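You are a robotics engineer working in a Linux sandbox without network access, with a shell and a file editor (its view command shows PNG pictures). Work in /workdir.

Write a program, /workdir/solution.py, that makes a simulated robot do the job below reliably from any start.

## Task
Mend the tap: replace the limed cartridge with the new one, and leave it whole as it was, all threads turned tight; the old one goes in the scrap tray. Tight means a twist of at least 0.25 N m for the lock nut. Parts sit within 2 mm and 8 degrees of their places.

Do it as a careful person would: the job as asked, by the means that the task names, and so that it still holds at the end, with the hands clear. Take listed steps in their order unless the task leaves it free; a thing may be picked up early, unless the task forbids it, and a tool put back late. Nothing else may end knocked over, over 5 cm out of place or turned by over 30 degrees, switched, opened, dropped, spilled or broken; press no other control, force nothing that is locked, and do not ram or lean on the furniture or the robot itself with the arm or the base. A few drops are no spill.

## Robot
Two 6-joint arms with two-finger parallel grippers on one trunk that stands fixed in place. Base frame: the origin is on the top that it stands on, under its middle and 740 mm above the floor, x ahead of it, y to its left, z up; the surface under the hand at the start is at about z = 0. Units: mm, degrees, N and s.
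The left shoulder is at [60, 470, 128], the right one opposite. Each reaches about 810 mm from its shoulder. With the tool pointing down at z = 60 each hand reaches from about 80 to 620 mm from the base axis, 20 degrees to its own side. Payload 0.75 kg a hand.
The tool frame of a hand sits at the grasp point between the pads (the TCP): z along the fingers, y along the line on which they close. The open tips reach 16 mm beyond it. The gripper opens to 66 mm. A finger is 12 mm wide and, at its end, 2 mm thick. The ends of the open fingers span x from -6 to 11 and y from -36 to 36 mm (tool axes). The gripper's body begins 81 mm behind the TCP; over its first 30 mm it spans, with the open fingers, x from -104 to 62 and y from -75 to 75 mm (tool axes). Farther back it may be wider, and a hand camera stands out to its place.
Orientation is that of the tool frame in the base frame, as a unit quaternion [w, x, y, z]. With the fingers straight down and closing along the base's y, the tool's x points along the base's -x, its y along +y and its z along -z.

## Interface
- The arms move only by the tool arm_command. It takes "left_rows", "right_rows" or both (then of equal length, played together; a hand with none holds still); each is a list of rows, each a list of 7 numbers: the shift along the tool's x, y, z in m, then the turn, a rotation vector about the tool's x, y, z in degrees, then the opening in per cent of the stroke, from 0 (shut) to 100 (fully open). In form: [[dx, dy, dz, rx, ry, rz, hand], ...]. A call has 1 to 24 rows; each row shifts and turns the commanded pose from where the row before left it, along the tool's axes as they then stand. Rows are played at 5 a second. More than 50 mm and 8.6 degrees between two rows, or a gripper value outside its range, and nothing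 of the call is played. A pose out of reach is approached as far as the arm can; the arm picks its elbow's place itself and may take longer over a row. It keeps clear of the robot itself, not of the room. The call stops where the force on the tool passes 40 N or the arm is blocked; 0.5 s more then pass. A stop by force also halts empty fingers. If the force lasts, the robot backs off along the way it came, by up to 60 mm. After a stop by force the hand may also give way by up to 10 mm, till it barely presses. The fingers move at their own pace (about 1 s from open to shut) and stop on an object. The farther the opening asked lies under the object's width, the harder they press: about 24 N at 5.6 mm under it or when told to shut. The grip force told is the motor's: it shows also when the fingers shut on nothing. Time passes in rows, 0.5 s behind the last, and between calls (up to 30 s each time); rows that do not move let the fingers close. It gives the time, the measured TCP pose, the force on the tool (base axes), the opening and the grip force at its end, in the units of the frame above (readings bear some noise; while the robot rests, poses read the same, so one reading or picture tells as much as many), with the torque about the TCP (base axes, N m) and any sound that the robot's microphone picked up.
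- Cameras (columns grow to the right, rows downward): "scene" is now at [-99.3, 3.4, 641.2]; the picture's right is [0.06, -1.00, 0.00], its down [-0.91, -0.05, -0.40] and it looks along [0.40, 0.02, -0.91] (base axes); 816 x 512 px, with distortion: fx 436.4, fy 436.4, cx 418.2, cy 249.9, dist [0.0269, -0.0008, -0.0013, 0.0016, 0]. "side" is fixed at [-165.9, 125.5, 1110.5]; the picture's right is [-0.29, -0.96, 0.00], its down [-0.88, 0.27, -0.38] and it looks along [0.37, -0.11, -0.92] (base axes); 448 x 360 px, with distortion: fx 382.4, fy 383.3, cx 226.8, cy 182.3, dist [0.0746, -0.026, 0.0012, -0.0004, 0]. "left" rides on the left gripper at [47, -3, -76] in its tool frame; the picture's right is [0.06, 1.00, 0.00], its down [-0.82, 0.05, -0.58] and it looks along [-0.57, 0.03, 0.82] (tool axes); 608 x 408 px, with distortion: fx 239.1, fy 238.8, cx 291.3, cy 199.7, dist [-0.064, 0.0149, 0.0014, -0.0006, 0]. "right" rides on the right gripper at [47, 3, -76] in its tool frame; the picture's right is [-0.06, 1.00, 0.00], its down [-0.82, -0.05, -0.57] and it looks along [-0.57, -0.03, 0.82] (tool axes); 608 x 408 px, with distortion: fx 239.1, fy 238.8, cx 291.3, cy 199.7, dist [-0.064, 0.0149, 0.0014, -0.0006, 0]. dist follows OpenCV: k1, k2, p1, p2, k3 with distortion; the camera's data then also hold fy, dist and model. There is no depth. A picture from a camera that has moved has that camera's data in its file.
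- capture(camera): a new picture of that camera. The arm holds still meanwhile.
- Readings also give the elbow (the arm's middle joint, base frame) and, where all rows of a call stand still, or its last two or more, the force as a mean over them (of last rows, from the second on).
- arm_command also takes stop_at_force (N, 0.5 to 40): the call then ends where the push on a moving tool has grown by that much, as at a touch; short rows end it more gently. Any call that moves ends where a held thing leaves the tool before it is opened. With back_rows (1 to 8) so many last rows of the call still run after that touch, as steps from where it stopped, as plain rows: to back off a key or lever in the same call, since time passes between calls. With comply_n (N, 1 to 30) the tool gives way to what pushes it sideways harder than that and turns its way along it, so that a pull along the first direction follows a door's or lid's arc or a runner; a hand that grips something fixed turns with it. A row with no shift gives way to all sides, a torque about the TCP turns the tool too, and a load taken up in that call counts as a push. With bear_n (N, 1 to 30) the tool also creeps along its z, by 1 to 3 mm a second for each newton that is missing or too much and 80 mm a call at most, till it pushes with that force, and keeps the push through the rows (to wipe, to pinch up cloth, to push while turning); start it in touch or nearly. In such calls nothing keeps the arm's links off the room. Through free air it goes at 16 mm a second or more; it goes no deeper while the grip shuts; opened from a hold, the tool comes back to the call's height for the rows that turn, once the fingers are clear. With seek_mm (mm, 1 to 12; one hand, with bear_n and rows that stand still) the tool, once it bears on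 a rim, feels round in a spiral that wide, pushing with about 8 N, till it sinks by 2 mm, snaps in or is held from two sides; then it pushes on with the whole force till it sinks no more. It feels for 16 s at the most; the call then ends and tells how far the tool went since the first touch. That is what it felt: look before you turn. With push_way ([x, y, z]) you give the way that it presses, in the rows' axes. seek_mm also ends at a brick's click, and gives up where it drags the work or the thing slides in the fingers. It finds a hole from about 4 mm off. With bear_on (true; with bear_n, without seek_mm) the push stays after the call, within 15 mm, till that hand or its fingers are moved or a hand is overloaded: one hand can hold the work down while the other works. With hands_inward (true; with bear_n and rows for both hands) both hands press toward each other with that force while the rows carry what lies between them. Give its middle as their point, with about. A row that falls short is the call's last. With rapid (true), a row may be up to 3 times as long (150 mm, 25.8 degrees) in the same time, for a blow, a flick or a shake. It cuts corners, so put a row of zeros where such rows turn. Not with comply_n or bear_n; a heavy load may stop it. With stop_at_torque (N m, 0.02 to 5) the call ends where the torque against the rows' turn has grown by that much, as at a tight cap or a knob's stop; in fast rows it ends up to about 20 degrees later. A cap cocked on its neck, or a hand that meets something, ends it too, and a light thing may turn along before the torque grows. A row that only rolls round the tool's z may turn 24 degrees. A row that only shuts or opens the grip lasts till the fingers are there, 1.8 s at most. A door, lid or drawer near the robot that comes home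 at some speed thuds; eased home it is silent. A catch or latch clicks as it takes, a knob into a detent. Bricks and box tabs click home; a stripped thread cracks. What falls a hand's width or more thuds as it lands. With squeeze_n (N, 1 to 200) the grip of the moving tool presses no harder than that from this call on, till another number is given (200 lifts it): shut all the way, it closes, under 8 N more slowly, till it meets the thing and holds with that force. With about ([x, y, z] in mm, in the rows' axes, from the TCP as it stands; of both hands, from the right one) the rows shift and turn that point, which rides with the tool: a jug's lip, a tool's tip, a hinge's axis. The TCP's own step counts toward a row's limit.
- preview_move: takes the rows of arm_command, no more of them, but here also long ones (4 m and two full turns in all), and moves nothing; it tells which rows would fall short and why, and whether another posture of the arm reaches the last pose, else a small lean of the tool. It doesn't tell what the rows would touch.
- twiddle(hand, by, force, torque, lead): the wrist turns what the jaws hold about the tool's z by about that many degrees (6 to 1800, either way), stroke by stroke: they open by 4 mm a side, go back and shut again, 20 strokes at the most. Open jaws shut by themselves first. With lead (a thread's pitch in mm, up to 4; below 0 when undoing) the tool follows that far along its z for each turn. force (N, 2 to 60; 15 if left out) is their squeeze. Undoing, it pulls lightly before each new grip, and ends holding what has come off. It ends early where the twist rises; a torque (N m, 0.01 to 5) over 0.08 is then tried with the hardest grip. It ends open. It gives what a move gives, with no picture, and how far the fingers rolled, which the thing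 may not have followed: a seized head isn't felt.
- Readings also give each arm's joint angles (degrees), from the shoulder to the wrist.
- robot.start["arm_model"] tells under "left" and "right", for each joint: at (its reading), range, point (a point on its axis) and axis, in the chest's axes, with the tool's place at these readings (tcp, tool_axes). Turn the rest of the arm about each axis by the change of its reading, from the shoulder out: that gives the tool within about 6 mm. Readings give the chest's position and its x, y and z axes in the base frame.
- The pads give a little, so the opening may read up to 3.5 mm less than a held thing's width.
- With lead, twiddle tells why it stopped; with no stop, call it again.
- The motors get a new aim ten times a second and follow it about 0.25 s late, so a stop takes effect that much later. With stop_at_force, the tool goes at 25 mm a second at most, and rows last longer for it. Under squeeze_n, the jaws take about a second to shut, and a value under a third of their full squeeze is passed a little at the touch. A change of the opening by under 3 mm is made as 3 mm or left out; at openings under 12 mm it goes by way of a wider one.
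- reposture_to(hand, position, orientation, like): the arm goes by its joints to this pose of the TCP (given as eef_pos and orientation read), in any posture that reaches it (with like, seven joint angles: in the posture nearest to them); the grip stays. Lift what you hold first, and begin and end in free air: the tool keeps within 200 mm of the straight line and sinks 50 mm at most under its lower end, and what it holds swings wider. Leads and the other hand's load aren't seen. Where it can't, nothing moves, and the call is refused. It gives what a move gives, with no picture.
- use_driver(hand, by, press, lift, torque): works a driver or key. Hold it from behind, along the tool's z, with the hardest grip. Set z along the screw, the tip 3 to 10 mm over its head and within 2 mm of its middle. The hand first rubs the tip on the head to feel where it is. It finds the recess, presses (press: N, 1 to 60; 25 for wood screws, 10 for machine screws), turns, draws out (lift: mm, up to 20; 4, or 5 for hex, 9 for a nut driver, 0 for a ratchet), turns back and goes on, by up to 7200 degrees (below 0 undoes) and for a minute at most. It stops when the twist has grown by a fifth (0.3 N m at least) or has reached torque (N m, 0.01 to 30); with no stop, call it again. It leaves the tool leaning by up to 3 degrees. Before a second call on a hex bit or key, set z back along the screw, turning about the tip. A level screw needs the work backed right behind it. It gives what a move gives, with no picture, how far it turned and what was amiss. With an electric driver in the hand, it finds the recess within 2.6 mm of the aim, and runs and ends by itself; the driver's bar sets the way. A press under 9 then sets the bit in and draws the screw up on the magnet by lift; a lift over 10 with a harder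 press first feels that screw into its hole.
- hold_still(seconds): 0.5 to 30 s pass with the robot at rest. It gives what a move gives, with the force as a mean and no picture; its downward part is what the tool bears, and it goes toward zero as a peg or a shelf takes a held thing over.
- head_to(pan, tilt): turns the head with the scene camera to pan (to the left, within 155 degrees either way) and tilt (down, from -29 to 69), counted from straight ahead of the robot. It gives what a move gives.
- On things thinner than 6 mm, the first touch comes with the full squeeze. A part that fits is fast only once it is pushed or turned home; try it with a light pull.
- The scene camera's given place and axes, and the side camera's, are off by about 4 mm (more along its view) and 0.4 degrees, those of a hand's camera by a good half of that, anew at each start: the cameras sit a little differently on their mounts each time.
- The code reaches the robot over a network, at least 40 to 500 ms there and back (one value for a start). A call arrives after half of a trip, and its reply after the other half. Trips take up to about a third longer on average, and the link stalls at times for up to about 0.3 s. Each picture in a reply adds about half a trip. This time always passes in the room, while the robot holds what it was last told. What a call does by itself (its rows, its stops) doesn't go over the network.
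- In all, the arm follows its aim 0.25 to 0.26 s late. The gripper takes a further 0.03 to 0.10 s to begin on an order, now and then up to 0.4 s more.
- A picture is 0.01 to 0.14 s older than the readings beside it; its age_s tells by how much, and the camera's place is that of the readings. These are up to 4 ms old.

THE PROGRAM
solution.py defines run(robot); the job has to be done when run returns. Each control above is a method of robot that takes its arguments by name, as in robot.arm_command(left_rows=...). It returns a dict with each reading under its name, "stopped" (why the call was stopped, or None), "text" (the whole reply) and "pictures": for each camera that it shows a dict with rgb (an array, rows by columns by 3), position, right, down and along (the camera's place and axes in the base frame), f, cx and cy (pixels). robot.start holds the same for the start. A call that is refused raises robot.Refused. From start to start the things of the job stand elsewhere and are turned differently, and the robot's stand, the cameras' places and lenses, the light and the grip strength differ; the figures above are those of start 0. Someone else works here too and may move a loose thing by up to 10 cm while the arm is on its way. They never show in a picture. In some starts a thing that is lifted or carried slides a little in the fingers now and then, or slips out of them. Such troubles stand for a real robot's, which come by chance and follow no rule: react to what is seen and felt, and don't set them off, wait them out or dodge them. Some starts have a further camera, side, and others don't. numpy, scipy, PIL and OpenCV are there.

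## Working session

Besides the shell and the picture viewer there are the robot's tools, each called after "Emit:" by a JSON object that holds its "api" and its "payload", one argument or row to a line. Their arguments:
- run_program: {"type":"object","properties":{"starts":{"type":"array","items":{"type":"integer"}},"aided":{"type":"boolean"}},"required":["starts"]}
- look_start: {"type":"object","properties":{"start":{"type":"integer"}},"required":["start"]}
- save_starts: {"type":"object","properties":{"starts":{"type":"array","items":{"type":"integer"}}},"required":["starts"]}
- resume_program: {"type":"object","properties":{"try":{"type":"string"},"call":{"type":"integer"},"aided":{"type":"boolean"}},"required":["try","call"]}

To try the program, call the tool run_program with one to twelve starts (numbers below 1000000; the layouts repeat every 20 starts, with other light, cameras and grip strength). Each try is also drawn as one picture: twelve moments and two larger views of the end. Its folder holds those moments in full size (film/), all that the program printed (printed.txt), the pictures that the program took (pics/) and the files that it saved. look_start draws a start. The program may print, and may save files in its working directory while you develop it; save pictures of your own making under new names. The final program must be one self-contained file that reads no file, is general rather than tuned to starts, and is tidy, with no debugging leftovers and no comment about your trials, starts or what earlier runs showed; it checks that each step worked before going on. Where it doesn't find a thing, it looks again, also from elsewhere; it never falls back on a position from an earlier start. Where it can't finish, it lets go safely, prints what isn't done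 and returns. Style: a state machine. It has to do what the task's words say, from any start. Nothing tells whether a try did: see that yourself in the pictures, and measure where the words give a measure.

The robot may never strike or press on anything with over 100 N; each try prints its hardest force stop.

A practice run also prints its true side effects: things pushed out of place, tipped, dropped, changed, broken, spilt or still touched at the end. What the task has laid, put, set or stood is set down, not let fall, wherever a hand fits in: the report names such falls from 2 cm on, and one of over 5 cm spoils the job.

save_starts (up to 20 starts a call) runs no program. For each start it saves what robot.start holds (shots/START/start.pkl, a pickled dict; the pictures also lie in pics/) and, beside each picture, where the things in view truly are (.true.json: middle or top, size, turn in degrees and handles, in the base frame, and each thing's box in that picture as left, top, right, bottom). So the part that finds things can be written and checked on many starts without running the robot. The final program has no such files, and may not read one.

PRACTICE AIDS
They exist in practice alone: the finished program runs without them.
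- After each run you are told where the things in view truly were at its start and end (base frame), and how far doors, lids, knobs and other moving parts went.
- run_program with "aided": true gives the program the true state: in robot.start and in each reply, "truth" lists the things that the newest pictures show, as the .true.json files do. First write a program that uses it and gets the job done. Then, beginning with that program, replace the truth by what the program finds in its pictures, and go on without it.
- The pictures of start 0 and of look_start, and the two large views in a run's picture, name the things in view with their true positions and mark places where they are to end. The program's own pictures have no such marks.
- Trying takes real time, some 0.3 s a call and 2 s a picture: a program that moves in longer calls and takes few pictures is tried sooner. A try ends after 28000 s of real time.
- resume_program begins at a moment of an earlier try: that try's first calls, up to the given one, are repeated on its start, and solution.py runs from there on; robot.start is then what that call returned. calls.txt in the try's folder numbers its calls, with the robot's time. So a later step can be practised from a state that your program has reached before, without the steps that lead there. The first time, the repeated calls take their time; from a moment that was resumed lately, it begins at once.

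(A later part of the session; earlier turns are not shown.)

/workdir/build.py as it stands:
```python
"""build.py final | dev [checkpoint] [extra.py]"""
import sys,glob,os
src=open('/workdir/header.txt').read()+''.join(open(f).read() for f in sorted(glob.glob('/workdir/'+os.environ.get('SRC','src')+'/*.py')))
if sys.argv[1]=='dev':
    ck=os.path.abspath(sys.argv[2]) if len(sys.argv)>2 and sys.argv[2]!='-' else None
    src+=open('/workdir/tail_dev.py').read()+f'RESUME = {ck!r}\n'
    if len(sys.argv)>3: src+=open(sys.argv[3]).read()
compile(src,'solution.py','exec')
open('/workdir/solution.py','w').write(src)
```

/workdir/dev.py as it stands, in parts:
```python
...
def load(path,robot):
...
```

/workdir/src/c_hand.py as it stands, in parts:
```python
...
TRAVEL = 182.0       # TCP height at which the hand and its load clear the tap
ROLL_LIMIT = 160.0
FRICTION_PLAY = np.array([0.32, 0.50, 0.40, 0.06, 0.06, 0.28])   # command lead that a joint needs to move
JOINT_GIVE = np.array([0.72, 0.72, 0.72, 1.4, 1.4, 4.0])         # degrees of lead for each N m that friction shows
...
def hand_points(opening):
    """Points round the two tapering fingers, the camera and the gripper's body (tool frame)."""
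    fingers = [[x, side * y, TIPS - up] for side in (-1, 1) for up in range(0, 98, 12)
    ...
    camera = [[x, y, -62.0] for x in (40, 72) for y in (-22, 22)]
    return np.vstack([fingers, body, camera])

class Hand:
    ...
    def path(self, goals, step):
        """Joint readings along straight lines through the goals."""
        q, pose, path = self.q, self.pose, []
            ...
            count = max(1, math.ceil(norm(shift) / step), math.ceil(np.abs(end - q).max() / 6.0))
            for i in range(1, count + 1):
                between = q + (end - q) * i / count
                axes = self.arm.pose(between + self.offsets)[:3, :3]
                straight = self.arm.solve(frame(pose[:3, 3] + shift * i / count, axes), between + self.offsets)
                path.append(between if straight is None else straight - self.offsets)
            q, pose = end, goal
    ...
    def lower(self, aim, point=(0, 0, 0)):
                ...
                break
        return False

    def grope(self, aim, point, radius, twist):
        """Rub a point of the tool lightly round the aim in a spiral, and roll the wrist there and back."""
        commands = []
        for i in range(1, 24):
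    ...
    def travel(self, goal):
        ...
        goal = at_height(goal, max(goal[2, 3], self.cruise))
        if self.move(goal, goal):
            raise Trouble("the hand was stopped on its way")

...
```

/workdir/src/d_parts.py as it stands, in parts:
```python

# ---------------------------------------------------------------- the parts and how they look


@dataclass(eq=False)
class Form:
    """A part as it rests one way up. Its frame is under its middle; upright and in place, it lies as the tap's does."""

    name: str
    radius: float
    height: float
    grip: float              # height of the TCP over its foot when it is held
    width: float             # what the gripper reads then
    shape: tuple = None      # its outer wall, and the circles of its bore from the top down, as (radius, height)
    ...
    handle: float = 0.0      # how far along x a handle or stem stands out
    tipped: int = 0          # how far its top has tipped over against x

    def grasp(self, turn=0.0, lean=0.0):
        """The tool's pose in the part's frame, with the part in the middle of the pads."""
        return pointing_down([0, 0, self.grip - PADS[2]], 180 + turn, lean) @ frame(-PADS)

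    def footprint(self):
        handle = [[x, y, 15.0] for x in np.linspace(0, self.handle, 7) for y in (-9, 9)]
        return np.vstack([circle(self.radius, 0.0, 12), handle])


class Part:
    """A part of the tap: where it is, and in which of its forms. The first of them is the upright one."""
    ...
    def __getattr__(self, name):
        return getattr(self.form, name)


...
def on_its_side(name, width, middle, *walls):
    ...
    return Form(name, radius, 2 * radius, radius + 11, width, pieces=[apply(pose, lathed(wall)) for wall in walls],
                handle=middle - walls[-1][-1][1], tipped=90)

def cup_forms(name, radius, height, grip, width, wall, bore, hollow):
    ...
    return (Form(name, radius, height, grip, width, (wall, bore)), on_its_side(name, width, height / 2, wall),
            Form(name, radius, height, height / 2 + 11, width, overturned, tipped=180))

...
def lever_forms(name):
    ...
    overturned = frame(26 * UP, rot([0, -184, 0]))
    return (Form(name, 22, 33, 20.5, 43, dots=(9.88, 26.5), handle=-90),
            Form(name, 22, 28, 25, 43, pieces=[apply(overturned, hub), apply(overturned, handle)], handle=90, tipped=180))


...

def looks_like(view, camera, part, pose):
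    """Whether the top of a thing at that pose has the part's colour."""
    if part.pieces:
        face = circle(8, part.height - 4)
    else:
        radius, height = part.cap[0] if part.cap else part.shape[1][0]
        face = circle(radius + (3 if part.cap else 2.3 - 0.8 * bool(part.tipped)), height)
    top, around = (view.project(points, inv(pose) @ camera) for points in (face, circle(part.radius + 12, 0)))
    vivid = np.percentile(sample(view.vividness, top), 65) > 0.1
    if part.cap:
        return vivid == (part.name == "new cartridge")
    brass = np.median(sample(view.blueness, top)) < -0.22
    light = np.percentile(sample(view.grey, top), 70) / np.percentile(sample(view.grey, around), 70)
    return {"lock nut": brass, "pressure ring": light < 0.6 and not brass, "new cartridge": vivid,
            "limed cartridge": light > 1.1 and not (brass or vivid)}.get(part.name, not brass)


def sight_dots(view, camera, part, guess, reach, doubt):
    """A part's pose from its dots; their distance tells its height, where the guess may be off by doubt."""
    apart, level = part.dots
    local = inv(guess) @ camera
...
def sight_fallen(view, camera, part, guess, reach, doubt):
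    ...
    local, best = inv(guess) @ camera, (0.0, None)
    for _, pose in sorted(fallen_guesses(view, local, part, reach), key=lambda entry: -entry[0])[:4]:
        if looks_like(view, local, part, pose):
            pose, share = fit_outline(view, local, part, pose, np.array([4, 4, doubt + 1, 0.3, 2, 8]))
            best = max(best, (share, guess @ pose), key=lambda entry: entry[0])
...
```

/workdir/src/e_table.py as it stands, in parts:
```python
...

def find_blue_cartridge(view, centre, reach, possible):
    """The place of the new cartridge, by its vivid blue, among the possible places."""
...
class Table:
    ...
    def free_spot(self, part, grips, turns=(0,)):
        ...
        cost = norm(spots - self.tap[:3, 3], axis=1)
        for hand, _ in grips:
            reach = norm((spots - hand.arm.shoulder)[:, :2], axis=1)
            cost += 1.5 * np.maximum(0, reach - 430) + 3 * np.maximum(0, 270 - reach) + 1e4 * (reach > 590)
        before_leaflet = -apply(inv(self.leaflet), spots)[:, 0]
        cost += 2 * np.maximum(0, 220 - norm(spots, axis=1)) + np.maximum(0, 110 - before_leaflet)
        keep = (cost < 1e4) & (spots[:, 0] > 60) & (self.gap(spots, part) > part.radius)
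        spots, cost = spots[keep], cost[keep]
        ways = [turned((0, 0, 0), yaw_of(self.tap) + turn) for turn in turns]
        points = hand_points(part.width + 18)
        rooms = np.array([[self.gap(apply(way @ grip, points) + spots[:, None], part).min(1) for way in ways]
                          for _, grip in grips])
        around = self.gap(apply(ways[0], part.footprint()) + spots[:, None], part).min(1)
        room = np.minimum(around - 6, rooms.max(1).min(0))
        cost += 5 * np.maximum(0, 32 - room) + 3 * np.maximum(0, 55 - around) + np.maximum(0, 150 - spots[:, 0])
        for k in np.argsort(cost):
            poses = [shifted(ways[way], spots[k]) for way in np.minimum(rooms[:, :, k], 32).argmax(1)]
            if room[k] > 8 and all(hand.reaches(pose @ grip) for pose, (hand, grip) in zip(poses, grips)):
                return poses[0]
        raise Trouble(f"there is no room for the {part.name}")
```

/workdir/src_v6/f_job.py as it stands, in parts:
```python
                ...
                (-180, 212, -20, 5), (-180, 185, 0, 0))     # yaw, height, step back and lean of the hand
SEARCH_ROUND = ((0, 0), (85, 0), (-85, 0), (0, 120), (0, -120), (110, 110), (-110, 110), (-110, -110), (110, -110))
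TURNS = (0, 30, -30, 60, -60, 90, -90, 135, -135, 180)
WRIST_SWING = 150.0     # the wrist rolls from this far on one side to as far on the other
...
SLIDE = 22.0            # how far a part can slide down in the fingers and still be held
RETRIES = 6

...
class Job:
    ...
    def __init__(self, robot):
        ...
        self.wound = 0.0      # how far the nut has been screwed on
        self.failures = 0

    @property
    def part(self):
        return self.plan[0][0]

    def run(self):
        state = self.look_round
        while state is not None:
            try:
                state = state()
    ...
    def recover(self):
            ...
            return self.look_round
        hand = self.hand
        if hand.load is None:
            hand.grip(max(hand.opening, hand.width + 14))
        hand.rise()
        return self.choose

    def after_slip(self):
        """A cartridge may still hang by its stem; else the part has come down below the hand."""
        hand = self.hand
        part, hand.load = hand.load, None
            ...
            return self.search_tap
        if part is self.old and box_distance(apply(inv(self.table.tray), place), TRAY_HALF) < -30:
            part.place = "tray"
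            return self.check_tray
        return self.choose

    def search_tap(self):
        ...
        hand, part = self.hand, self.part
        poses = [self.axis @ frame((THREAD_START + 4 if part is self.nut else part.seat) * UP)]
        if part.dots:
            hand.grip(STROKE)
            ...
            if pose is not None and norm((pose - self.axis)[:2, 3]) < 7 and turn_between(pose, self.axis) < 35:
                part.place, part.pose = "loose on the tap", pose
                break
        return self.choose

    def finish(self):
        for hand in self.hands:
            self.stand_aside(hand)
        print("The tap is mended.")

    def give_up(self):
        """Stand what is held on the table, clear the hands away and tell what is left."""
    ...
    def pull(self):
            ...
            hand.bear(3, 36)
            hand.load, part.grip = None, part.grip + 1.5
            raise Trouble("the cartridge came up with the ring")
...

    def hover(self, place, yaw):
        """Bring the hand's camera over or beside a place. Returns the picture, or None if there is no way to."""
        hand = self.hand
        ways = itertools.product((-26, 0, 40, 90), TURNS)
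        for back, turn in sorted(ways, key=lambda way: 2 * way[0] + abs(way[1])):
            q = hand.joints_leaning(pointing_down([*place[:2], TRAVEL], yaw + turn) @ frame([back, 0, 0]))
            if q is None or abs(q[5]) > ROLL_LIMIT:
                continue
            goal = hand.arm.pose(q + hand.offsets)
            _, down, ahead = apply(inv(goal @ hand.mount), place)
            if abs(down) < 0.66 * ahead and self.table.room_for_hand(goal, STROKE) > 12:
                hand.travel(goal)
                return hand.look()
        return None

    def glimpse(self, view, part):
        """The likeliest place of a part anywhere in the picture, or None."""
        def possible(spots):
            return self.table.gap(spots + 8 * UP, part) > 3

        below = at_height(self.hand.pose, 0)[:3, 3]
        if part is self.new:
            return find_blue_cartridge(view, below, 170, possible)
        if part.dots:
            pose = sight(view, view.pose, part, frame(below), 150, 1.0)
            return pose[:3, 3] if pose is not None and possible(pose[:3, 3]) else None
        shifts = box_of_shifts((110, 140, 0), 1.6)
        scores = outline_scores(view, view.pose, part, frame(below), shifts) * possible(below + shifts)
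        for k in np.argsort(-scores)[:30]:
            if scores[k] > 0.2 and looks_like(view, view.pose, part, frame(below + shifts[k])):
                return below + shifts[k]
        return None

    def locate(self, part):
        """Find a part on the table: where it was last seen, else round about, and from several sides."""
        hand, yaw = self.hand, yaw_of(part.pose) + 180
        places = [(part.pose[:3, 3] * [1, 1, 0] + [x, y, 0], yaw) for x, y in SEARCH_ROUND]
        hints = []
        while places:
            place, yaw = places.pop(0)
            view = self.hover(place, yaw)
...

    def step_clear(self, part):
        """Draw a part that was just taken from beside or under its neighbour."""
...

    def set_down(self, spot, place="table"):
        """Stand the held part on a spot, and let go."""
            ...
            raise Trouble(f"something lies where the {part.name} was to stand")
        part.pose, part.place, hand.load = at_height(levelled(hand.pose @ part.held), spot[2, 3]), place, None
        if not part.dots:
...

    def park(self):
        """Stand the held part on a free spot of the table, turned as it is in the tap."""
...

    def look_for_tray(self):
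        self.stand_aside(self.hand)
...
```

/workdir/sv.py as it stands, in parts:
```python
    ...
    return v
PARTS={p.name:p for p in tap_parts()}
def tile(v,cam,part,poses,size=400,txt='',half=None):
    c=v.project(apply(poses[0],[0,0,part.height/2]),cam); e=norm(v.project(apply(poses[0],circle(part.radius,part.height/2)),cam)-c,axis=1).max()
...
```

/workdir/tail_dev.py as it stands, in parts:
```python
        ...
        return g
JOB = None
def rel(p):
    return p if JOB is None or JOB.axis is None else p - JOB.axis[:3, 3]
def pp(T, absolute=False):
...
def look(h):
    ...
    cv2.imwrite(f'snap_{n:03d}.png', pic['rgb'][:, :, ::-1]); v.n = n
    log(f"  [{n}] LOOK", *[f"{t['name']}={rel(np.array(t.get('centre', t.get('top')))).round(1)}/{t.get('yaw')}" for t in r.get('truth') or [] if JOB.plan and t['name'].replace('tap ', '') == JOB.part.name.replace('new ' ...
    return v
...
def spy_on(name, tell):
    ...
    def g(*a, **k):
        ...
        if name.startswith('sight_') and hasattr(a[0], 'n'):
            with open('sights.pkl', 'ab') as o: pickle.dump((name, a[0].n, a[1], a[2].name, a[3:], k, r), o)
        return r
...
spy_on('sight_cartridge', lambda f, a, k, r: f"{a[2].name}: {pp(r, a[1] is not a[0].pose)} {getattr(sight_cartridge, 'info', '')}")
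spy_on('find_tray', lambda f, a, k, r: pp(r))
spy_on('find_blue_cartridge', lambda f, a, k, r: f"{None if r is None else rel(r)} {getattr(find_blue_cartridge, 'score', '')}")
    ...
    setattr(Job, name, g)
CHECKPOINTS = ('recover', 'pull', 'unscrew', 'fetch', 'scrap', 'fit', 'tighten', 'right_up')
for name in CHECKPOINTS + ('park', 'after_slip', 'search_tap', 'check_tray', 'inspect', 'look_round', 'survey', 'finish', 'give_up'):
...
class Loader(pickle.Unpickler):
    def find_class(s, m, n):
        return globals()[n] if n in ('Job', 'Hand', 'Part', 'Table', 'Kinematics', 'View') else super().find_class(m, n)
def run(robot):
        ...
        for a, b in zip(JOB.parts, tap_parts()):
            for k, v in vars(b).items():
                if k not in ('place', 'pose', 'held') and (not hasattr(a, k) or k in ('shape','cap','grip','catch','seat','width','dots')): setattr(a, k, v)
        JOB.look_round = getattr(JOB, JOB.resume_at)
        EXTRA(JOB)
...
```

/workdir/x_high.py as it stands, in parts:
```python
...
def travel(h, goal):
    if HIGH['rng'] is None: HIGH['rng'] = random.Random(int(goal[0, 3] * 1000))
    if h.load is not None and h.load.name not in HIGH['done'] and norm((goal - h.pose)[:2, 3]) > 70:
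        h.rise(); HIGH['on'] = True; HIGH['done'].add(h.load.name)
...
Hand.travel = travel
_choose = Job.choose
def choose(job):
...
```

```bash
cd /workdir && cat > e9.py <<'EOF'
from ed1 import *
# ---- parts
sub(P, '''    tipped: int = 0          # how far its top has tipped over against x

    def grasp(self, turn=0.0, lean=0.0):
        """The tool's pose in the part's frame, with the part in the middle of the pads."""
        return pointing_down([0, 0, self.grip - PADS[2]], 180 + turn, lean) @ frame(-PADS)
''', '''    tipped: int = 0          # how far its top has tipped over against x
    swing: tuple = ()        # if it has: the way of the pads, as (x, z, lean), that turns it back into the form before

    def grasp(self, turn=0.0, lean=0.0):
        """The tool's pose in the part's frame, with the part in the middle of the pads."""
        return pads_at(0, self.grip - PADS[2], lean, turn)

    def righting(self):
        """The tool's poses from taking a fallen part to standing it down again."""
        (_, _, first), (x, _, last) = self.swing[0], self.swing[-1]
        return [self.grasp(0, first), *itertools.starmap(pads_at, self.swing), pads_at(x, 22, last)]
''')
sub(P, '''# ---------------------------------------------------------------- the parts and how they look

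''', '''# ---------------------------------------------------------------- the parts and how they look

QUARTER_TURN = ((0, 42, 40), (0, 42, -50))
# The wrist swings the lever's handle under its hub; standing on the handle's end, it then turns on in the fingers.
LEVER_FLIP = ((0, 105, 40), (0, 105, -70), (0, 80, -70), (21, 64, -50), (36, 45, -30), (45, 24, -10), (45, 24, -36))


def pads_at(x, z, lean, turn=0.0):
    """The tool's pose in a part's frame, from the place of the middle between its pads."""
    return pointing_down([x, 0, z], 180 + turn, lean) @ frame(-PADS)

''')
sub(P, '''        return getattr(self.form, name)
''', '''        return getattr(self.form, name)
''')
sub(P, "handle=middle - walls[-1][-1][1], tipped=90)", "handle=middle - walls[-1][-1][1], tipped=90, swing=QUARTER_TURN)")
sub(P, "width, overturned, tipped=180))", "width, overturned, tipped=180, swing=QUARTER_TURN))")
sub(P, '''    return (Form(name, 22, 33, 20.5, 43, dots=(9.88, 26.5), handle=-90),
            Form(name, 22, 28, 25, 43, pieces=[apply(overturned, hub), apply(overturned, handle)], handle=90, tipped=180))
''', '''    pieces = [apply(overturned, hub), apply(overturned, handle)]
    return (Form(name, 22, 33, 20.5, 43, dots=(9.88, 26.5), handle=-90),
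            Form(name, 22, 28, 25, 43, pieces=pieces, handle=90, tipped=180, swing=LEVER_FLIP))
''')
s = open(P).read()
a, b = s.index('def looks_like'), s.index('def sight_dots')
s = s[:a] + '''def looks_like(view, camera, part, pose):
    """Whether the top of a thing at that pose has the part's colour; the dome cover is dark inside."""
    def seen(image, points, share):
        return np.percentile(sample(image, view.project(points, inv(pose) @ camera)), share)

    if part.pieces:
        face = circle(8, part.height - 4)
    else:
        radius, height = part.cap[0] if part.cap else part.shape[1][0]
        face = circle(radius + (3 if part.cap else 1.5 if part.tipped else 2.3), height)
    vivid, brass = seen(view.vividness, face, 65) > 0.1, seen(view.blueness, face, 50) < -0.22
    table = seen(view.grey, circle(part.radius + 12, 0), 70)
    light = seen(view.grey, face, 70) / table
    if part.name == "dome cover" and part.tipped == 180:
        return not brass and seen(view.grey, lathed([(r, part.height) for r in (16, 18, 20, 22)]), 30) < 0.7 * table
    return {"lock nut": brass, "pressure ring": light < 0.6 and not brass, "new cartridge": vivid,
            "limed cartridge": not vivid and (bool(part.cap) or (light > 1.1 and not brass))}.get(part.name, not brass)


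''' + s[b:]
s += '''

def identify(view, forms, guess, doubt):
    """Which of a part's forms rests near the guess, and its pose; or None. The lever's dots settle it."""
    found = []
    for form in forms:
        pose = sight(view, view.pose, form, guess, 14 + 2 * doubt + 20 * bool(form.cap or form.handle), doubt)
        if pose is not None and form.dots and not form.cap:
            return form, pose
        if pose is not None and looks_like(view, view.pose, form, pose):
            score = outline_scores(view, view.pose, form, pose, np.zeros((1, 3)))[0]
            found.append((score + 0.1 * (form.tipped == 180), form, pose))
    return max(found, key=lambda entry: entry[0])[1:] if found else None


def glimpse(view, form, centre, possible):
    """The likeliest of the possible places of a part in that form, far round a centre; or None."""
    if form.dots:
        pose = sight(view, view.pose, form, frame(centre), 150, 1.0)
        return pose[:3, 3] if pose is not None and possible(pose[:3, 3]) else None
    if form.pieces:
        guesses = [(score, shifted(pose, tile)) for tile in centre + box_of_shifts((120, 120, 0), 120)
                   for score, pose in fallen_guesses(view, shifted(view.pose, -tile), form, 60)
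                   if score > 0.42 and possible(pose[:3, 3] + tile)]
    else:
        shifts = box_of_shifts((110, 140, 0), 1.6)
        scores = outline_scores(view, view.pose, form, frame(centre), shifts) * possible(centre + shifts)
        guesses = [(scores[k], frame(centre + shifts[k])) for k in np.argsort(-scores)[:30] if scores[k] > 0.2]
    guesses.sort(key=lambda entry: -entry[0])
    return next((pose[:3, 3] for _, pose in guesses if looks_like(view, view.pose, form, pose)), None)
'''
open(P, 'w').write(s)
sub(P, '''    for _, pose in sorted(fallen_guesses(view, local, part, reach), key=lambda entry: -entry[0])[:4]:
        if looks_like(view, local, part, pose):
''', '''    for score, pose in sorted(fallen_guesses(view, local, part, reach), key=lambda entry: -entry[0])[:4]:
        if score > min(0.44, 0.22 + reach / 150) and looks_like(view, local, part, pose):
''')

# ---- hand
sub(H, '''    """Points round the two tapering fingers, the camera and the gripper's body (tool frame)."""''',
       '''    """Points round the two tapering fingers, the camera, the gripper's body and the wrist (tool frame)."""''')
sub(H, '''    return np.vstack([fingers, body, camera])''', '''    wrist = [circle(55, z, 8) for z in range(-110, -261, -30)]
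    return np.vstack([fingers, body, camera, *wrist])''')
sub(H, '''ROLL_LIMIT = 160.0
''', '''TRUNK_ROOM = 175.0   # the hand keeps this far from the trunk's axis on its way
ROLL_LIMIT = 160.0
''')
sub(H, '''        """Joint readings along straight lines through the goals."""''', '''        """Joint readings along straight lines through the goals, or in a bow round the trunk."""''')
sub(H, '''            for i in range(1, count + 1):
                between = q + (end - q) * i / count
                axes = self.arm.pose(between + self.offsets)[:3, :3]
                straight = self.arm.solve(frame(pose[:3, 3] + shift * i / count, axes), between + self.offsets)
''', '''            room = min(TRUNK_ROOM, norm(pose[:2, 3]), norm(goal[:2, 3]))
            for i in range(1, count + 1):
                between, place = q + (end - q) * i / count, pose[:3, 3] + shift * i / count
                place[:2] *= max(1.0, room / norm(place[:2]))
                axes = self.arm.pose(between + self.offsets)[:3, :3]
                straight = self.arm.solve(frame(place, axes), between + self.offsets)
''')
sub(H, '''        if self.move(goal, goal):
            raise Trouble("the hand was stopped on its way")''', '''        if self.move(goal, goal) and norm(self.position - goal[:3, 3]) > 12:
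            raise Trouble("the hand was stopped on its way")''')

# ---- table
s = open(T).read()
a = s.index('        ways = [turned((0, 0, 0), yaw_of(self.tap) + turn) for turn in turns]')
s = s[:a] + '''        ways = [turned((0, 0, 0), yaw_of(self.tap) + turn) for turn in turns]
        hands = np.vstack([apply(grip, hand_points(part.width + 18)) for _, grip in grips])
        around, room = (np.array([self.gap(apply(way, points) + spots[:, None], part).min(1) for way in ways])
                        for points in (part.footprint(), hands))
        room = np.minimum(around - 6, room)
        cost = cost + 5 * np.maximum(0, 32 - room) + 3 * np.maximum(0, 55 - around) + 0.1 * np.abs(turns)[:, None]
        for way, k in np.argwhere(room > 8)[np.argsort(cost[room > 8])]:
            pose = shifted(ways[way], spots[k])
            if all(hand.reaches(pose @ grip) for hand, grip in grips):
                return pose
        raise Trouble(f"there is no room for the {part.name}")
'''
open(T, 'w').write(s)
sub(T, '''        cost += 2 * np.maximum(0, 220 - norm(spots, axis=1)) + np.maximum(0, 110 - before_leaflet)
''', '''        cost += 2 * np.maximum(0, 220 - norm(spots, axis=1)) + np.maximum(0, 110 - before_leaflet)
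        cost += np.maximum(0, 150 - spots[:, 0])
''')
sub(T, '''        for hand, _ in grips:
            reach = norm((spots - hand.arm.shoulder)[:, :2], axis=1)
''', '''        for hand in (grips[0][0], grips[-1][0]):
            reach = norm((spots - hand.arm.shoulder)[:, :2], axis=1)
''')
sub(T, '''def find_blue_cartridge(''', '''def something_in(view, tray):
    """Whether a thing of a cartridge's size hides the red of the tray's floor."""
    grid = flat_grid(15 * UP, max(TRAY_HALF), 2)
    pixels = view.project(apply(tray, grid))
    pale = (sample(view.redness, pixels) < 0.05) & view.shows(pixels) & (box_distance(grid, TRAY_HALF) < -16)
    something_in.area = 4 * cv2.morphologyEx(pale.astype(np.uint8), cv2.MORPH_OPEN, np.ones((7, 7))).sum()
    return something_in.area > 600


def find_blue_cartridge(''')

# ---- job
sub(J, '''SEARCH_ROUND = ((0, 0), (85, 0), (-85, 0), (0, 120), (0, -120), (110, 110), (-110, 110), (-110, -110), (110, -110))
''', '''SEARCH_ROUND = [(0, 0), (85, 0), (-85, 0), (0, 120), (0, -120), (110, 110), (-110, 110), (-110, -110), (110, -110),
                *circle(260, 0, 10)[:, :2]]
''')
sub(J, "RETRIES = 6", "RETRIES = 8")
sub(J, '''        return self.plan[0][0]
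''', '''        return self.plan[0][0]

    @property
    def other_hand(self):
        return self.helper if self.hand is self.worker else self.worker
''')
sub(J, '''            self.failures = 0
            return self.choose
        if part.place == "hand":
            return {"table": self.park, "tray": self.scrap, "tap": self.fit}[goal]
''', '''            self.failures = 0
            self.change_hands(self.worker)
            return self.choose
        if part.place == "hand":
            ready = self.hand is self.worker and not part.tipped
            return self.scrap if goal == "tray" else self.fit if goal == "tap" and ready else self.park
''')
sub(J, '''        hand.rise()
        return self.choose

    def after_slip(self):''', '''        hand.rise()
        if self.failures == RETRIES - 3 and self.plan and self.part.place == "loose on the tap":
            return self.search_table
        return self.choose

    def after_slip(self):''')
sub(J, '''        if part is self.old and box_distance(apply(inv(self.table.tray), place), TRAY_HALF) < -30:
            part.place = "tray"
            return self.check_tray
        return self.choose
''', '''        if part is self.old and box_distance(apply(inv(self.table.tray), place), TRAY_HALF) < 20:
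            return self.check_tray
        return self.search_table
''')
sub(J, '''        poses = [self.axis @ frame((THREAD_START + 4 if part is self.nut else part.seat) * UP)]
''', '''        poses, part.form = [self.axis @ frame((THREAD_START + 4 if part is self.nut else part.seat) * UP)], part.forms[0]
''')
sub(J, '''                part.place, part.pose = "loose on the tap", pose
                break
        return self.choose
''', '''                part.place, part.pose = "loose on the tap", pose
                return self.choose
        return self.search_table

    def search_table(self):
        """See where on the table a part has come to rest, and which way up."""
        pose = self.locate(self.part)
        self.part.place, self.part.pose = "table", pose
        return self.choose
''')
sub(J, "hand.load, part.grip = None, part.grip + 1.5", "hand.load, part.form.grip = None, part.grip + 1.5")
s = open(J).read()
a, b = s.index('    def hover(self'), s.index('    def step_clear(self')
s = s[:a] + '''    def hover(self, place, yaw):
        """Bring the hand's camera over or beside a place. Returns the picture, or None if there is no way to."""
        hand = self.hand
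        hand.grip(STROKE)
        ways = itertools.product((-26, 0, 40, 90), TURNS)
        for back, turn in sorted(ways, key=lambda way: 2 * way[0] + abs(way[1])):
            q = hand.joints_leaning(pointing_down([*place[:2], TRAVEL], yaw + turn) @ frame([back, 0, 0]))
            if q is None or abs(q[5]) > ROLL_LIMIT:
                continue
            goal = hand.arm.pose(q + hand.offsets)
            _, down, ahead = apply(inv(goal @ hand.mount), place)
            if abs(down) < 0.66 * ahead and self.table.room_for_hand(goal, STROKE) > 12:
                try:
                    hand.travel(goal)
                except Trouble:
                    return None
                return hand.look()
        return None

    def hints(self, view, part):
        """Places anywhere in the picture where the part may be, the likeliest first."""
        def free_at(z):
            return lambda spots: self.table.gap(spots + z * UP, part) > 3

        below = at_height(self.hand.pose, 0)[:3, 3]
        places = [find_blue_cartridge(view, below, 170, free_at(8))] if part is self.new else []
        places += [glimpse(view, form, below, free_at(35)) for form in part.forms[part is self.new:]]
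        return [place * [1, 1, 0] for place in places if place is not None]

    def locate(self, part):
        """A part's pose on the table: look where it was last seen, else round about, and from several sides."""
        hand, usual = self.hand, yaw_of(part.pose)
        places = [(part.pose[:3, 3] * [1, 1, 0] + [x, y, 0], usual + 180) for x, y in SEARCH_ROUND]
        hinted, forms = [], part.forms if self.failures else [part.form]
        while places:
            place, yaw = places.pop(0)
            view = self.hover(place, yaw)
            if view is None:
                continue
            form, pose = identify(view, forms, turned(place, usual), hand.doubt) or (None, None)
            if form is not None and (not form.tipped or self.table.gap(pose[:3, 3] + 35 * UP, part) > 3):
                part.form = form
                return pose
            forms, fresh = part.forms, []
            for hint in self.hints(view, part):
                looks = sum(norm(hint - other) < 25 for other in hinted)
                if looks < 3 and all(norm(hint - other) > 12 for other, _ in fresh):
                    fresh.append((hint, yaw_of(hand.pose) + (75 if looks else 0)))
            hinted += [hint for hint, _ in fresh]
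            places = fresh + places
        self.change_hands(self.other_hand)
        raise Trouble(f"the {part.name} is not to be found")

    def best_grasp(self, part, opening):
        """The usual grasp on a part, or one that is turned or leans as far as it takes to have room and reach."""
        options = []
        for turn, lean in itertools.product(range(-170, 181, 10), (0, 12, -12, 24, -24)):
            if part.handle and abs(unit(turn)[1]) > (0.1 if part.tipped == 90 else 0.7):
                continue
            grasp = part.grasp(turn, lean)
            room = self.table.room_for_hand(part.pose @ grasp, opening, part)
            regrasp = lean != 0 or (bool(part.dots) and abs(turn) > 20)
            options.append((abs(turn) / 10 + 0.8 * abs(lean) + 10 * regrasp + 6 * max(0, 9 - room), grasp))
        for _, grasp in sorted(options, key=lambda option: option[0]):
            if self.hand.reaches(part.pose @ grasp):
                return grasp
        self.change_hands(self.other_hand)
        raise Trouble(f"the {part.name} is out of reach")

    def look_again(self, part, reach):
        """From close above, see that a part is still where it was, and better its pose."""
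        view = self.hand.look()
        pose = sight(view, view.pose, part, part.pose, reach, 2 + self.hand.doubt)
        if pose is None or abs(wrap(yaw_of(pose) - yaw_of(part.pose))) > 25:
            raise Trouble(f"the {part.name} is no longer where it was")
        part.pose = pose

    def fetch(self):
        """Find a part on the table and pick it up; a fallen one so that it can be stood up, if there is room to."""
        hand, part = self.hand, self.part
        part.pose = self.locate(part)
        if part is self.old and box_distance(apply(inv(self.table.tray), part.pose[:3, 3]), TRAY_HALF) < -10:
            return self.check_tray
        opening = min(STROKE, part.width + 18)
        to_right = part.tipped and part is not self.old and hand is self.worker and all(
            hand.reaches(pose) and self.table.room_for_hand(pose, opening, part) > 4
            for pose in part.pose @ part.righting())
        grasp = part.righting()[0] if to_right else self.best_grasp(part, opening)

        def over(lift):
            return part.pose @ frame(lift * UP) @ grasp

        def come_down(lift):
            if not hand.feel(over(lift), step=min(lift, 15)):
                raise Trouble(f"something is in the way to the {part.name}")

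        high = max(part.height + TIPS + 22 - part.grip, 45)
        hand.travel(over(high))
        come_down(high)
        self.look_again(part, 8 + hand.doubt)
        hand.grip(opening)
        come_down(part.height + TIPS + 4 - part.grip)
        self.look_again(part, 3 + hand.doubt / 2)
        come_down(7)
        goal = over(0)[:3, 3]
        hand.lower(goal - 12 * UP * (part.height < TIPS))
        if hand.position[2] > goal[2] + 2 + hand.doubt:
            raise Trouble(f"the fingers ran into the {part.name}")
        self.close_on(part, part.pose)
        hand.load, part.place = part, "hand"
        if to_right:
            return self.turn_over
        self.step_clear(part)
        hand.rise()
        return self.choose

    def swing(self, spot, *stations):
        """Take the pads through stations (x, z, lean) over a spot, from the first of them, where they are."""
        way = np.vstack([np.linspace(start, end, 2 + int(abs(start[2] - end[2]) / 8))[1:]
                         for start, end in zip(stations, stations[1:])])
        if self.hand.move(*(spot @ pads_at(*station) for station in way), step=6):
            raise Trouble(f"there is no room to turn the {self.part.name} over")

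    def turn_over(self):
        """Swing the wrist round a fallen part and set it down; take it anew till it stands as it should."""
        hand, part = self.hand, self.part
        while True:
            spot, way, (x, _, lean) = part.pose, part.swing, part.swing[-1]
            self.swing(spot, (0, part.grip - PADS[2], way[0][2]), *way)
            hand.lower(apply(spot, [x, 0, 0]), PADS)
            part.form, part.place, hand.load = part.forms[part.forms.index(part.form) - 1], "table", None
            part.pose, low = spot @ frame([x, 0, 0]), apply(inv(spot) @ hand.pose, PADS)[2]
            hand.grip(hand.width + 12)
            if not part.tipped:
                break
            self.swing(spot, (x, low, lean), *reversed(way))
            hand.lower(apply(part.pose, (part.grip - PADS[2]) * UP), PADS)
            self.close_on(part, part.pose)
            hand.load, part.place = part, "hand"
        self.swing(spot, (x, low, lean), (x, low + 20, lean), (x, low + 50, 0))
        part.pose = self.locate(part)
        if part.tipped:
            raise Trouble(f"the {part.name} has not stayed upright")
        return self.choose

''' + s[b:]
a, b = s.index('    def park(self'), s.index('    def look_for_tray(self')
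s = s[:a] + '''    def leave_for(self, taker):
        """Stand the held part on a free spot where that hand can take it, and stand it up if it has fallen."""
        hand, part = self.hand, self.part
        grasps = part.righting() if part.tipped and taker is hand else [part.grasp()]
        grips = [(hand, inv(part.held))] + [(taker, grasp) for grasp in grasps]
        self.set_down(self.table.free_spot(part, grips, TURNS if part.tipped or taker is not hand else (0,)))
        self.change_hands(taker)

    def park(self):
        """Stand the held part on the table, for the working hand."""
        self.measure_held(self.part)
        self.leave_for(self.worker)
        if self.part.tipped:
            raise Trouble(f"the {self.part.name} has yet to be stood up")
        return self.choose

    def landing(self):
        """Where in the tray the hand can stand the cartridge that it holds, or None."""
        hand, part, tray = self.hand, self.old, self.table.tray
        nearer = unit(heading(hand.arm.shoulder - tray[:3, 3]))
        for shift, turn in itertools.product((0, 18), TURNS):
            spot = turned(tray[:3, 3] + shift * nearer + TRAY_FLOOR * UP, yaw_of(self.table.tap) + turn)
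            spot = spot @ frame([-0.3 * part.handle, 0, 0])
            goal = spot @ inv(part.held)
            if hand.reaches(shifted(goal, -15 * nearer)) and self.table.room_for_hand(goal, STROKE, "tray") > 20:
                return spot
        return None

    def scrap(self):
        """Stand the limed cartridge in the tray, or leave it where the other hand can take it."""
        hand, part, table = self.hand, self.old, self.table
        self.measure_held(part)
        for _ in range(4):
            spot = self.landing()
            if spot is None:
                self.leave_for(self.other_hand)
                self.relays += 1
                if self.relays > 2:
                    raise Trouble("neither hand reaches the tray")
                return self.choose
            hand.travel(spot @ inv(part.held))
            tray = find_tray(hand.look(), spot[:3, 3], 130)
            if tray is None:
                self.look_for_tray()
                continue
            moved = norm((tray[:3, 3] - table.tray[:3, 3])[:2])
            if moved < 12 + 1.5 * hand.doubt:
                self.set_down(spot)
                return self.check_tray
            table.tray = tray
        raise Trouble("the tray is not to be found")

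    def check_tray(self):
        """Look into the tray for the limed cartridge."""
        hand, table = self.hand, self.table
        view = self.hover(table.tray[:3, 3], yaw_of(hand.pose)) or hand.look()
        tray = find_tray(view, table.tray[:3, 3], 130)
        if tray is None:
            self.look_for_tray()
            raise Trouble("the tray is not where it was")
        table.tray = tray
        if not something_in(view, tray):
            raise Trouble("the limed cartridge is not in the tray")
        self.old.place = "tray"
        return self.choose

''' + s[b:]
open(J, 'w').write(s)
sub(J, '''        self.failures = 0

    @property
    def part(self):''', '''        self.relays = 0       # how often the limed cartridge has been left for the other hand
        self.failures = 0

    @property
    def part(self):''')
sub(J, '''    def set_down(self, spot, place="table"):''', '''    def set_down(self, spot):''')
sub(J, "spot[2, 3]), place, None", 'spot[2, 3]), "table", None')
sub(J, '''        hand = self.hand
        view = hand.look()
        lean = math.degrees(math.atan2(-part.held[0, 2], -part.held[2, 2]))
''', '''        if part.tipped:
            return False
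        hand = self.hand
        view = hand.look()
        lean = math.degrees(math.atan2(-part.held[0, 2], -part.held[2, 2]))
''')
sub(J, '''            return False
        part.held = pose
        return True
''', '''            return False
        turn = heading(part.held[:3, 0])
        part.held = pose if part.dots or abs(turn) > 25 else pose @ turned((0, 0, 0), -turn)
        return True
''')
EOF
python3 e9.py && python3 build.py final && awk 'length>120{print FILENAME":"FNR": "length}' src/*.py; cat dev.py
```

```text
src/b_view.py:192: 121
src/d_parts.py:200: 124
src/d_parts.py:267: 122
src/f_job.py:46: 123
src/f_job.py:167: 121
src/f_job.py:231: 121
src/f_job.py:521: 121
"""development helpers: logging, checkpoints"""
import os,pickle,glob,numpy as np
for f in sorted(glob.glob('/workdir/src/*.py')): exec(compile(open(f).read(),f,'exec'))
np.set_printoptions(suppress=True,linewidth=220,precision=2)
_out=None
def log(*a):
    global _out
    if _out is None: _out=open('out.txt','w')
    print(*a,file=_out,flush=True)
class Spy:
    def __init__(s,r,n=0): s.r=r; s.n=n; s.start=r.start; s.Refused=r.Refused; s.views=[]; s.truth={}
    def __getattr__(s,k):
        f=getattr(s.r,k)
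        def g(**a):
            s.n+=1; r=f(**a)
            for t in r.get('truth') or []: s.truth[t['name']]=t
            return r
        return g
USUAL=('stopped','text','time','truth','pictures','chest position','chest axes','head pan, tilt','arm_model')
def show(h,tag='',org=(0,0,0)):
    T=h.pose; ex={k:v for k,v in h.reply.items() if k not in USUAL and not k.startswith(('left_','right_')) and 'joints allow' not in k}
    log(f"[{h.robot.n}] {tag} p={(T[:3,3]-org).round(1)} tilt={np.degrees(T[:2,2]).round(1)} yaw={yaw_of(T):.1f} F={h.force.round(0)} Mz={h.moment[2]} w={h.width}",h.reply['stopped'] or '',ex or '')
def snap(h,tag):
    r=h.robot.capture(camera=h.side); pic=r['pictures'][h.side]
    v=View(pic,h.pose@h.mount); v.q=h.q
    pickle.dump(dict(pic=pic,pose=v.pose,tool=h.pose,q=h.q,width=h.width,truth=r.get('truth')),open(f'snap_{tag}.pkl','wb')); cv2.imwrite(f'snap_{tag}.png',pic['rgb'][:,:,::-1])
    return v
def save(name,spy,**st):
    hs=[v for v in st.values() if isinstance(v,Hand)]
    for h in hs: h.robot=None
    pickle.dump((spy.n,st),open(f'ck_{name}.pkl','wb')); log('CHECKPOINT',name,'call',spy.n)
    for h in hs: h.robot=spy
def load(path,robot):
    n,st=pickle.load(open(path,'rb')); spy=Spy(robot,n)
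    for v in st.values():
        if isinstance(v,Hand): v.robot=spy
    return spy,st
```

```bash
cd /workdir && cat > t44.py <<'EOF'
from sv import *
import multiprocessing as mp
def one(d):
    res=[]
    for f in sorted(glob.glob(d+'/snap_*.pkl')):
        s=pickle.load(open(f,'rb')); T={t['name']:t for t in s['truth'] or []}
        if 'scrap tray' not in T or s['tool'][2,3]<150: continue
        t=T['scrap tray']; c=np.array(t.get('top',t.get('centre')))
        dist=norm((c-s['tool'][:3,3])[:2])
        if dist>190: continue
        old=T.get('limed cartridge'); inside=old is not None and norm((np.array(old['centre'])-c)[:2])<60 and old['centre'][2]<50
        if old is not None and old['centre'][2]>100 and dist<130: continue
        v=snapv(d,int(f[-7:-4])); tray=find_tray(v,c,130)
        if tray is None: res.append((inside,-1,dist,f)); continue
        something_in(v,tray); res.append((inside,int(something_in.area),round(dist),f))
        if len(res)>7: break
    return res
if __name__=='__main__':
    with mp.Pool(2) as p: R=sum(p.map(one,sorted(glob.glob('runs/04[4-9]_*')+glob.glob('runs/050_*'))),[])
    for k in (True,False):
        S=sorted((r[1],r[2],r[3][5:]) for r in R if r[0]==k); print(k,len(S)); print(S[:8] if k else S[-10:]); print(np.percentile([s[0] for s in S],[0,10,50,90,100]))
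EOF
time python3 t44.py
```

```text
True 54
[(0, 2, '044_start1/snap_193.pkl'), (0, 2, '048_start18/snap_243.pkl'), (0, 2, '049_start47/snap_213.pkl'), (0, 3, '044_start20/snap_190.pkl'), (0, 3, '049_start42/snap_227.pkl'), (0, 3, '049_start59/snap_222.pkl'), (0, 4, '044_start11/snap_193.pkl'), (0, 4, '044_start17/snap_159.pkl')]
[   0.     0.     0.   235.2 1440. ]
False 107
[(0, 189, '050_start9/snap_024.pkl'), (0, 189, '050_start9/snap_050.pkl'), (0, 190, '050_start9/snap_021.pkl'), (0, 190, '050_start9/snap_034.pkl'), (708, 135, '049_start41/snap_201.pkl'), (960, 133, '044_start1/snap_175.pkl'), (3604, 143, '048_start25/snap_095.pkl'), (3704, 143, '048_start25/snap_101.pkl'), (3708, 143, '048_start25/snap_099.pkl'), (3748, 143, '048_start25/snap_097.pkl')]
[  -1.    0.    0.    0. 3748.]
real	0m10.459s
user	0m12.942s
sys	0m1.415s
```

```bash
cd /workdir && python3 - <<'EOF'
import cv2,numpy as np
fs=['044_start1/snap_193','048_start18/snap_243','049_start47/snap_213','049_start41/snap_201','048_start25/snap_095','044_start11/snap_193']
ims=[cv2.resize(cv2.imread(f'runs/{f}.png'),(456,306)) for f in fs]
cv2.imwrite('v/m.png',np.vstack([np.hstack(ims[:3]),np.hstack(ims[3:])]))
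EOF
```

```text
(no output)
```

View /workdir/v/m.png

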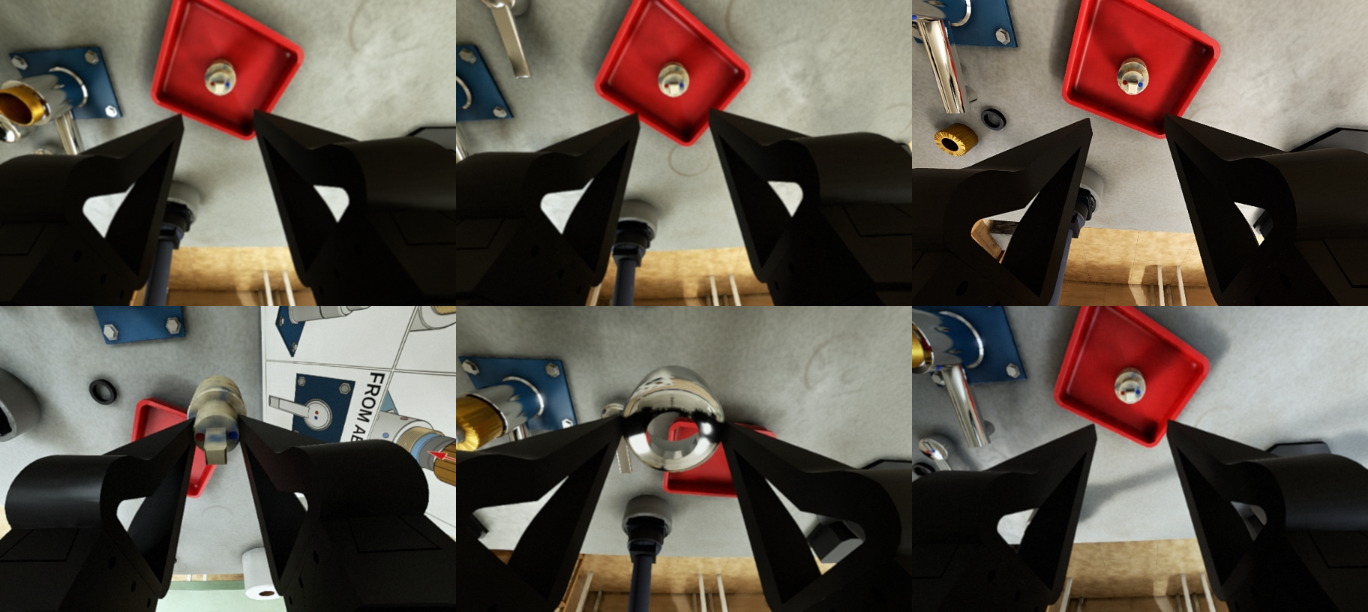

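```bash
cd /workdir && sed -i 's/(sample(view.redness, pixels) < 0.05) & view.shows/(sample(view.redness, pixels) < 0.22) \& view.shows/' src/e_table.py && sed -i "s/if dist>190: continue/if dist>190 or (s['width']<60 and dist>20): continue/" t44.py && python3 t44.py
```

```text
True 64
[(0, 125, '048_start19/snap_295.pkl'), (0, 125, '048_start19/snap_337.pkl'), (0, 136, '044_start1/snap_236.pkl'), (0, 136, '049_start41/snap_275.pkl'), (0, 143, '049_start50/snap_261.pkl'), (0, 151, '044_start10/snap_247.pkl'), (0, 152, '048_start30/snap_281.pkl'), (0, 155, '048_start30/snap_257.pkl')]
[   0.     0.  1148.  2054.8 3024. ]
False 74
[(280, 188, '048_start15/snap_016.pkl'), (280, 189, '050_start9/snap_024.pkl'), (364, 186, '046_start9/snap_016.pkl'), (372, 188, '048_start29/snap_070.pkl'), (388, 189, '048_start29/snap_137.pkl'), (572, 186, '046_start9/snap_117.pkl'), (624, 187, '046_start9/snap_058.pkl'), (696, 187, '048_start29/snap_024.pkl'), (1768, 151, '044_start3/snap_159.pkl'), (3844, 167, '050_start3/snap_188.pkl')]
[  -1.     0.     0.   338.8 3844. ]
```

```bash
cd /workdir && sed -i "s/if dist>190 or/if dist>100 or/" t44.py && python3 t44.py
```

```text
True 33
[(1056, 9, '044_start10/snap_165.pkl'), (1064, 6, '044_start14/snap_166.pkl'), (1068, 6, '048_start30/snap_175.pkl'), (1072, 4, '049_start48/snap_211.pkl'), (1080, 3, '049_start59/snap_222.pkl'), (1088, 2, '049_start47/snap_213.pkl'), (1088, 7, '044_start3/snap_191.pkl'), (1088, 8, '044_start6/snap_187.pkl')]
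[1056.  1073.6 1136.  1216.8 2068. ]
False 6
[(0, 28, '044_start8/snap_204.pkl'), (0, 59, '048_start22/snap_312.pkl'), (0, 60, '048_start22/snap_285.pkl'), (0, 82, '044_start8/snap_196.pkl'), (0, 83, '044_start8/snap_214.pkl'), (0, 97, '044_start8/snap_200.pkl')]
[0. 0. 0. 0. 0.]
```

```bash
cd /workdir && python3 - <<'EOF'
from ed1 import *
D='tail_dev.py'
sub(D, "if n in ('Job', 'Hand', 'Part', 'Table', 'Kinematics', 'View')", "if n in ('Job', 'Hand', 'Part', 'Form', 'Table', 'Kinematics', 'View')")
sub(D, '''            for k, v in vars(b).items():
                if k not in ('place', 'pose', 'held') and (not hasattr(a, k) or k in ('shape','cap','grip','catch','seat','width','dots')): setattr(a, k, v)
''', '''            a.form, a.forms, a.seat, a.catch = b.forms[a.forms.index(a.form)], b.forms, b.seat, b.catch
''')
sub(D, "JOB = None\n", "JOB = None\nPart.__setstate__ = lambda s, d: s.__dict__.update(d)\n")
sub(D, "spy_on('find_tray',", """spy_on('sight_fallen', lambda f, a, k, r: f"{a[2].name}: {pp(r, a[1] is not a[0].pose)} {getattr(sight_fallen, 'info', '')}")
spy_on('identify', lambda f, a, k, r: r and f"tipped {r[0].tipped}")
spy_on('something_in', lambda f, a, k, r: f"{r} {getattr(something_in, 'area', '')}")
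spy_on('find_tray',""")
sub(D, "(name, a[0].n, a[1], a[2].name, a[3:], k, r)", "(name, a[0].n, a[1], (a[2].name, a[2].tipped), a[3:], k, r)")
sub(D, "'tighten', 'right_up')", "'tighten', 'turn_over', 'search_table')")
sub(D, """.round(1)}/{t.get('yaw')}" for""", """.round(1)}/{t.get('yaw')}/t{t.get('tilt')}" for""")
sub('sv.py', "PARTS={p.name:p for p in tap_parts()}", "PARTS={p.name:p for p in tap_parts()}\nPARTS.update({(f.name,f.tipped):f for p in tap_parts() for f in p.forms})")
s=open('x_high.py').read()
s=s[:s.index('_choose = Job.choose')]
open('x_fall.py','w').write(s.replace("h.load.name not in HIGH['done']","h.load.name not in HIGH['done'] and (ONLY is None or h.load.name in ONLY)")+"ONLY = None\n")
open('x_right.py','w').write(s+'''
_fetch = Job.fetch
def fetch(job):
    part = job.part
    if job.plan[0][1] == 'tap' and part.name in HIGH['done'] and not part.tipped:
        part.pose = job.locate(part)
        if not part.tipped:
            log('!! UPRIGHT', part.name); job.plan.pop(0); job.failures = 0; job.change_hands(job.worker); return job.choose
    return _fetch(job)
def give_up(job):
    log('!! GAVE UP', job.part.name); job.hand.load = None; job.hand.grip(STROKE); job.hand.rise()
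    job.plan.pop(0); job.failures = 0; job.change_hands(job.worker); return job.choose
Job.fetch, Job.give_up = fetch, give_up
RETRIES = 5
def EXTRA(job): HIGH['done'] = {p.name for p in job.parts}
''')
EOF
python3 build.py dev - x_right.py
```

```text
(no output)
```

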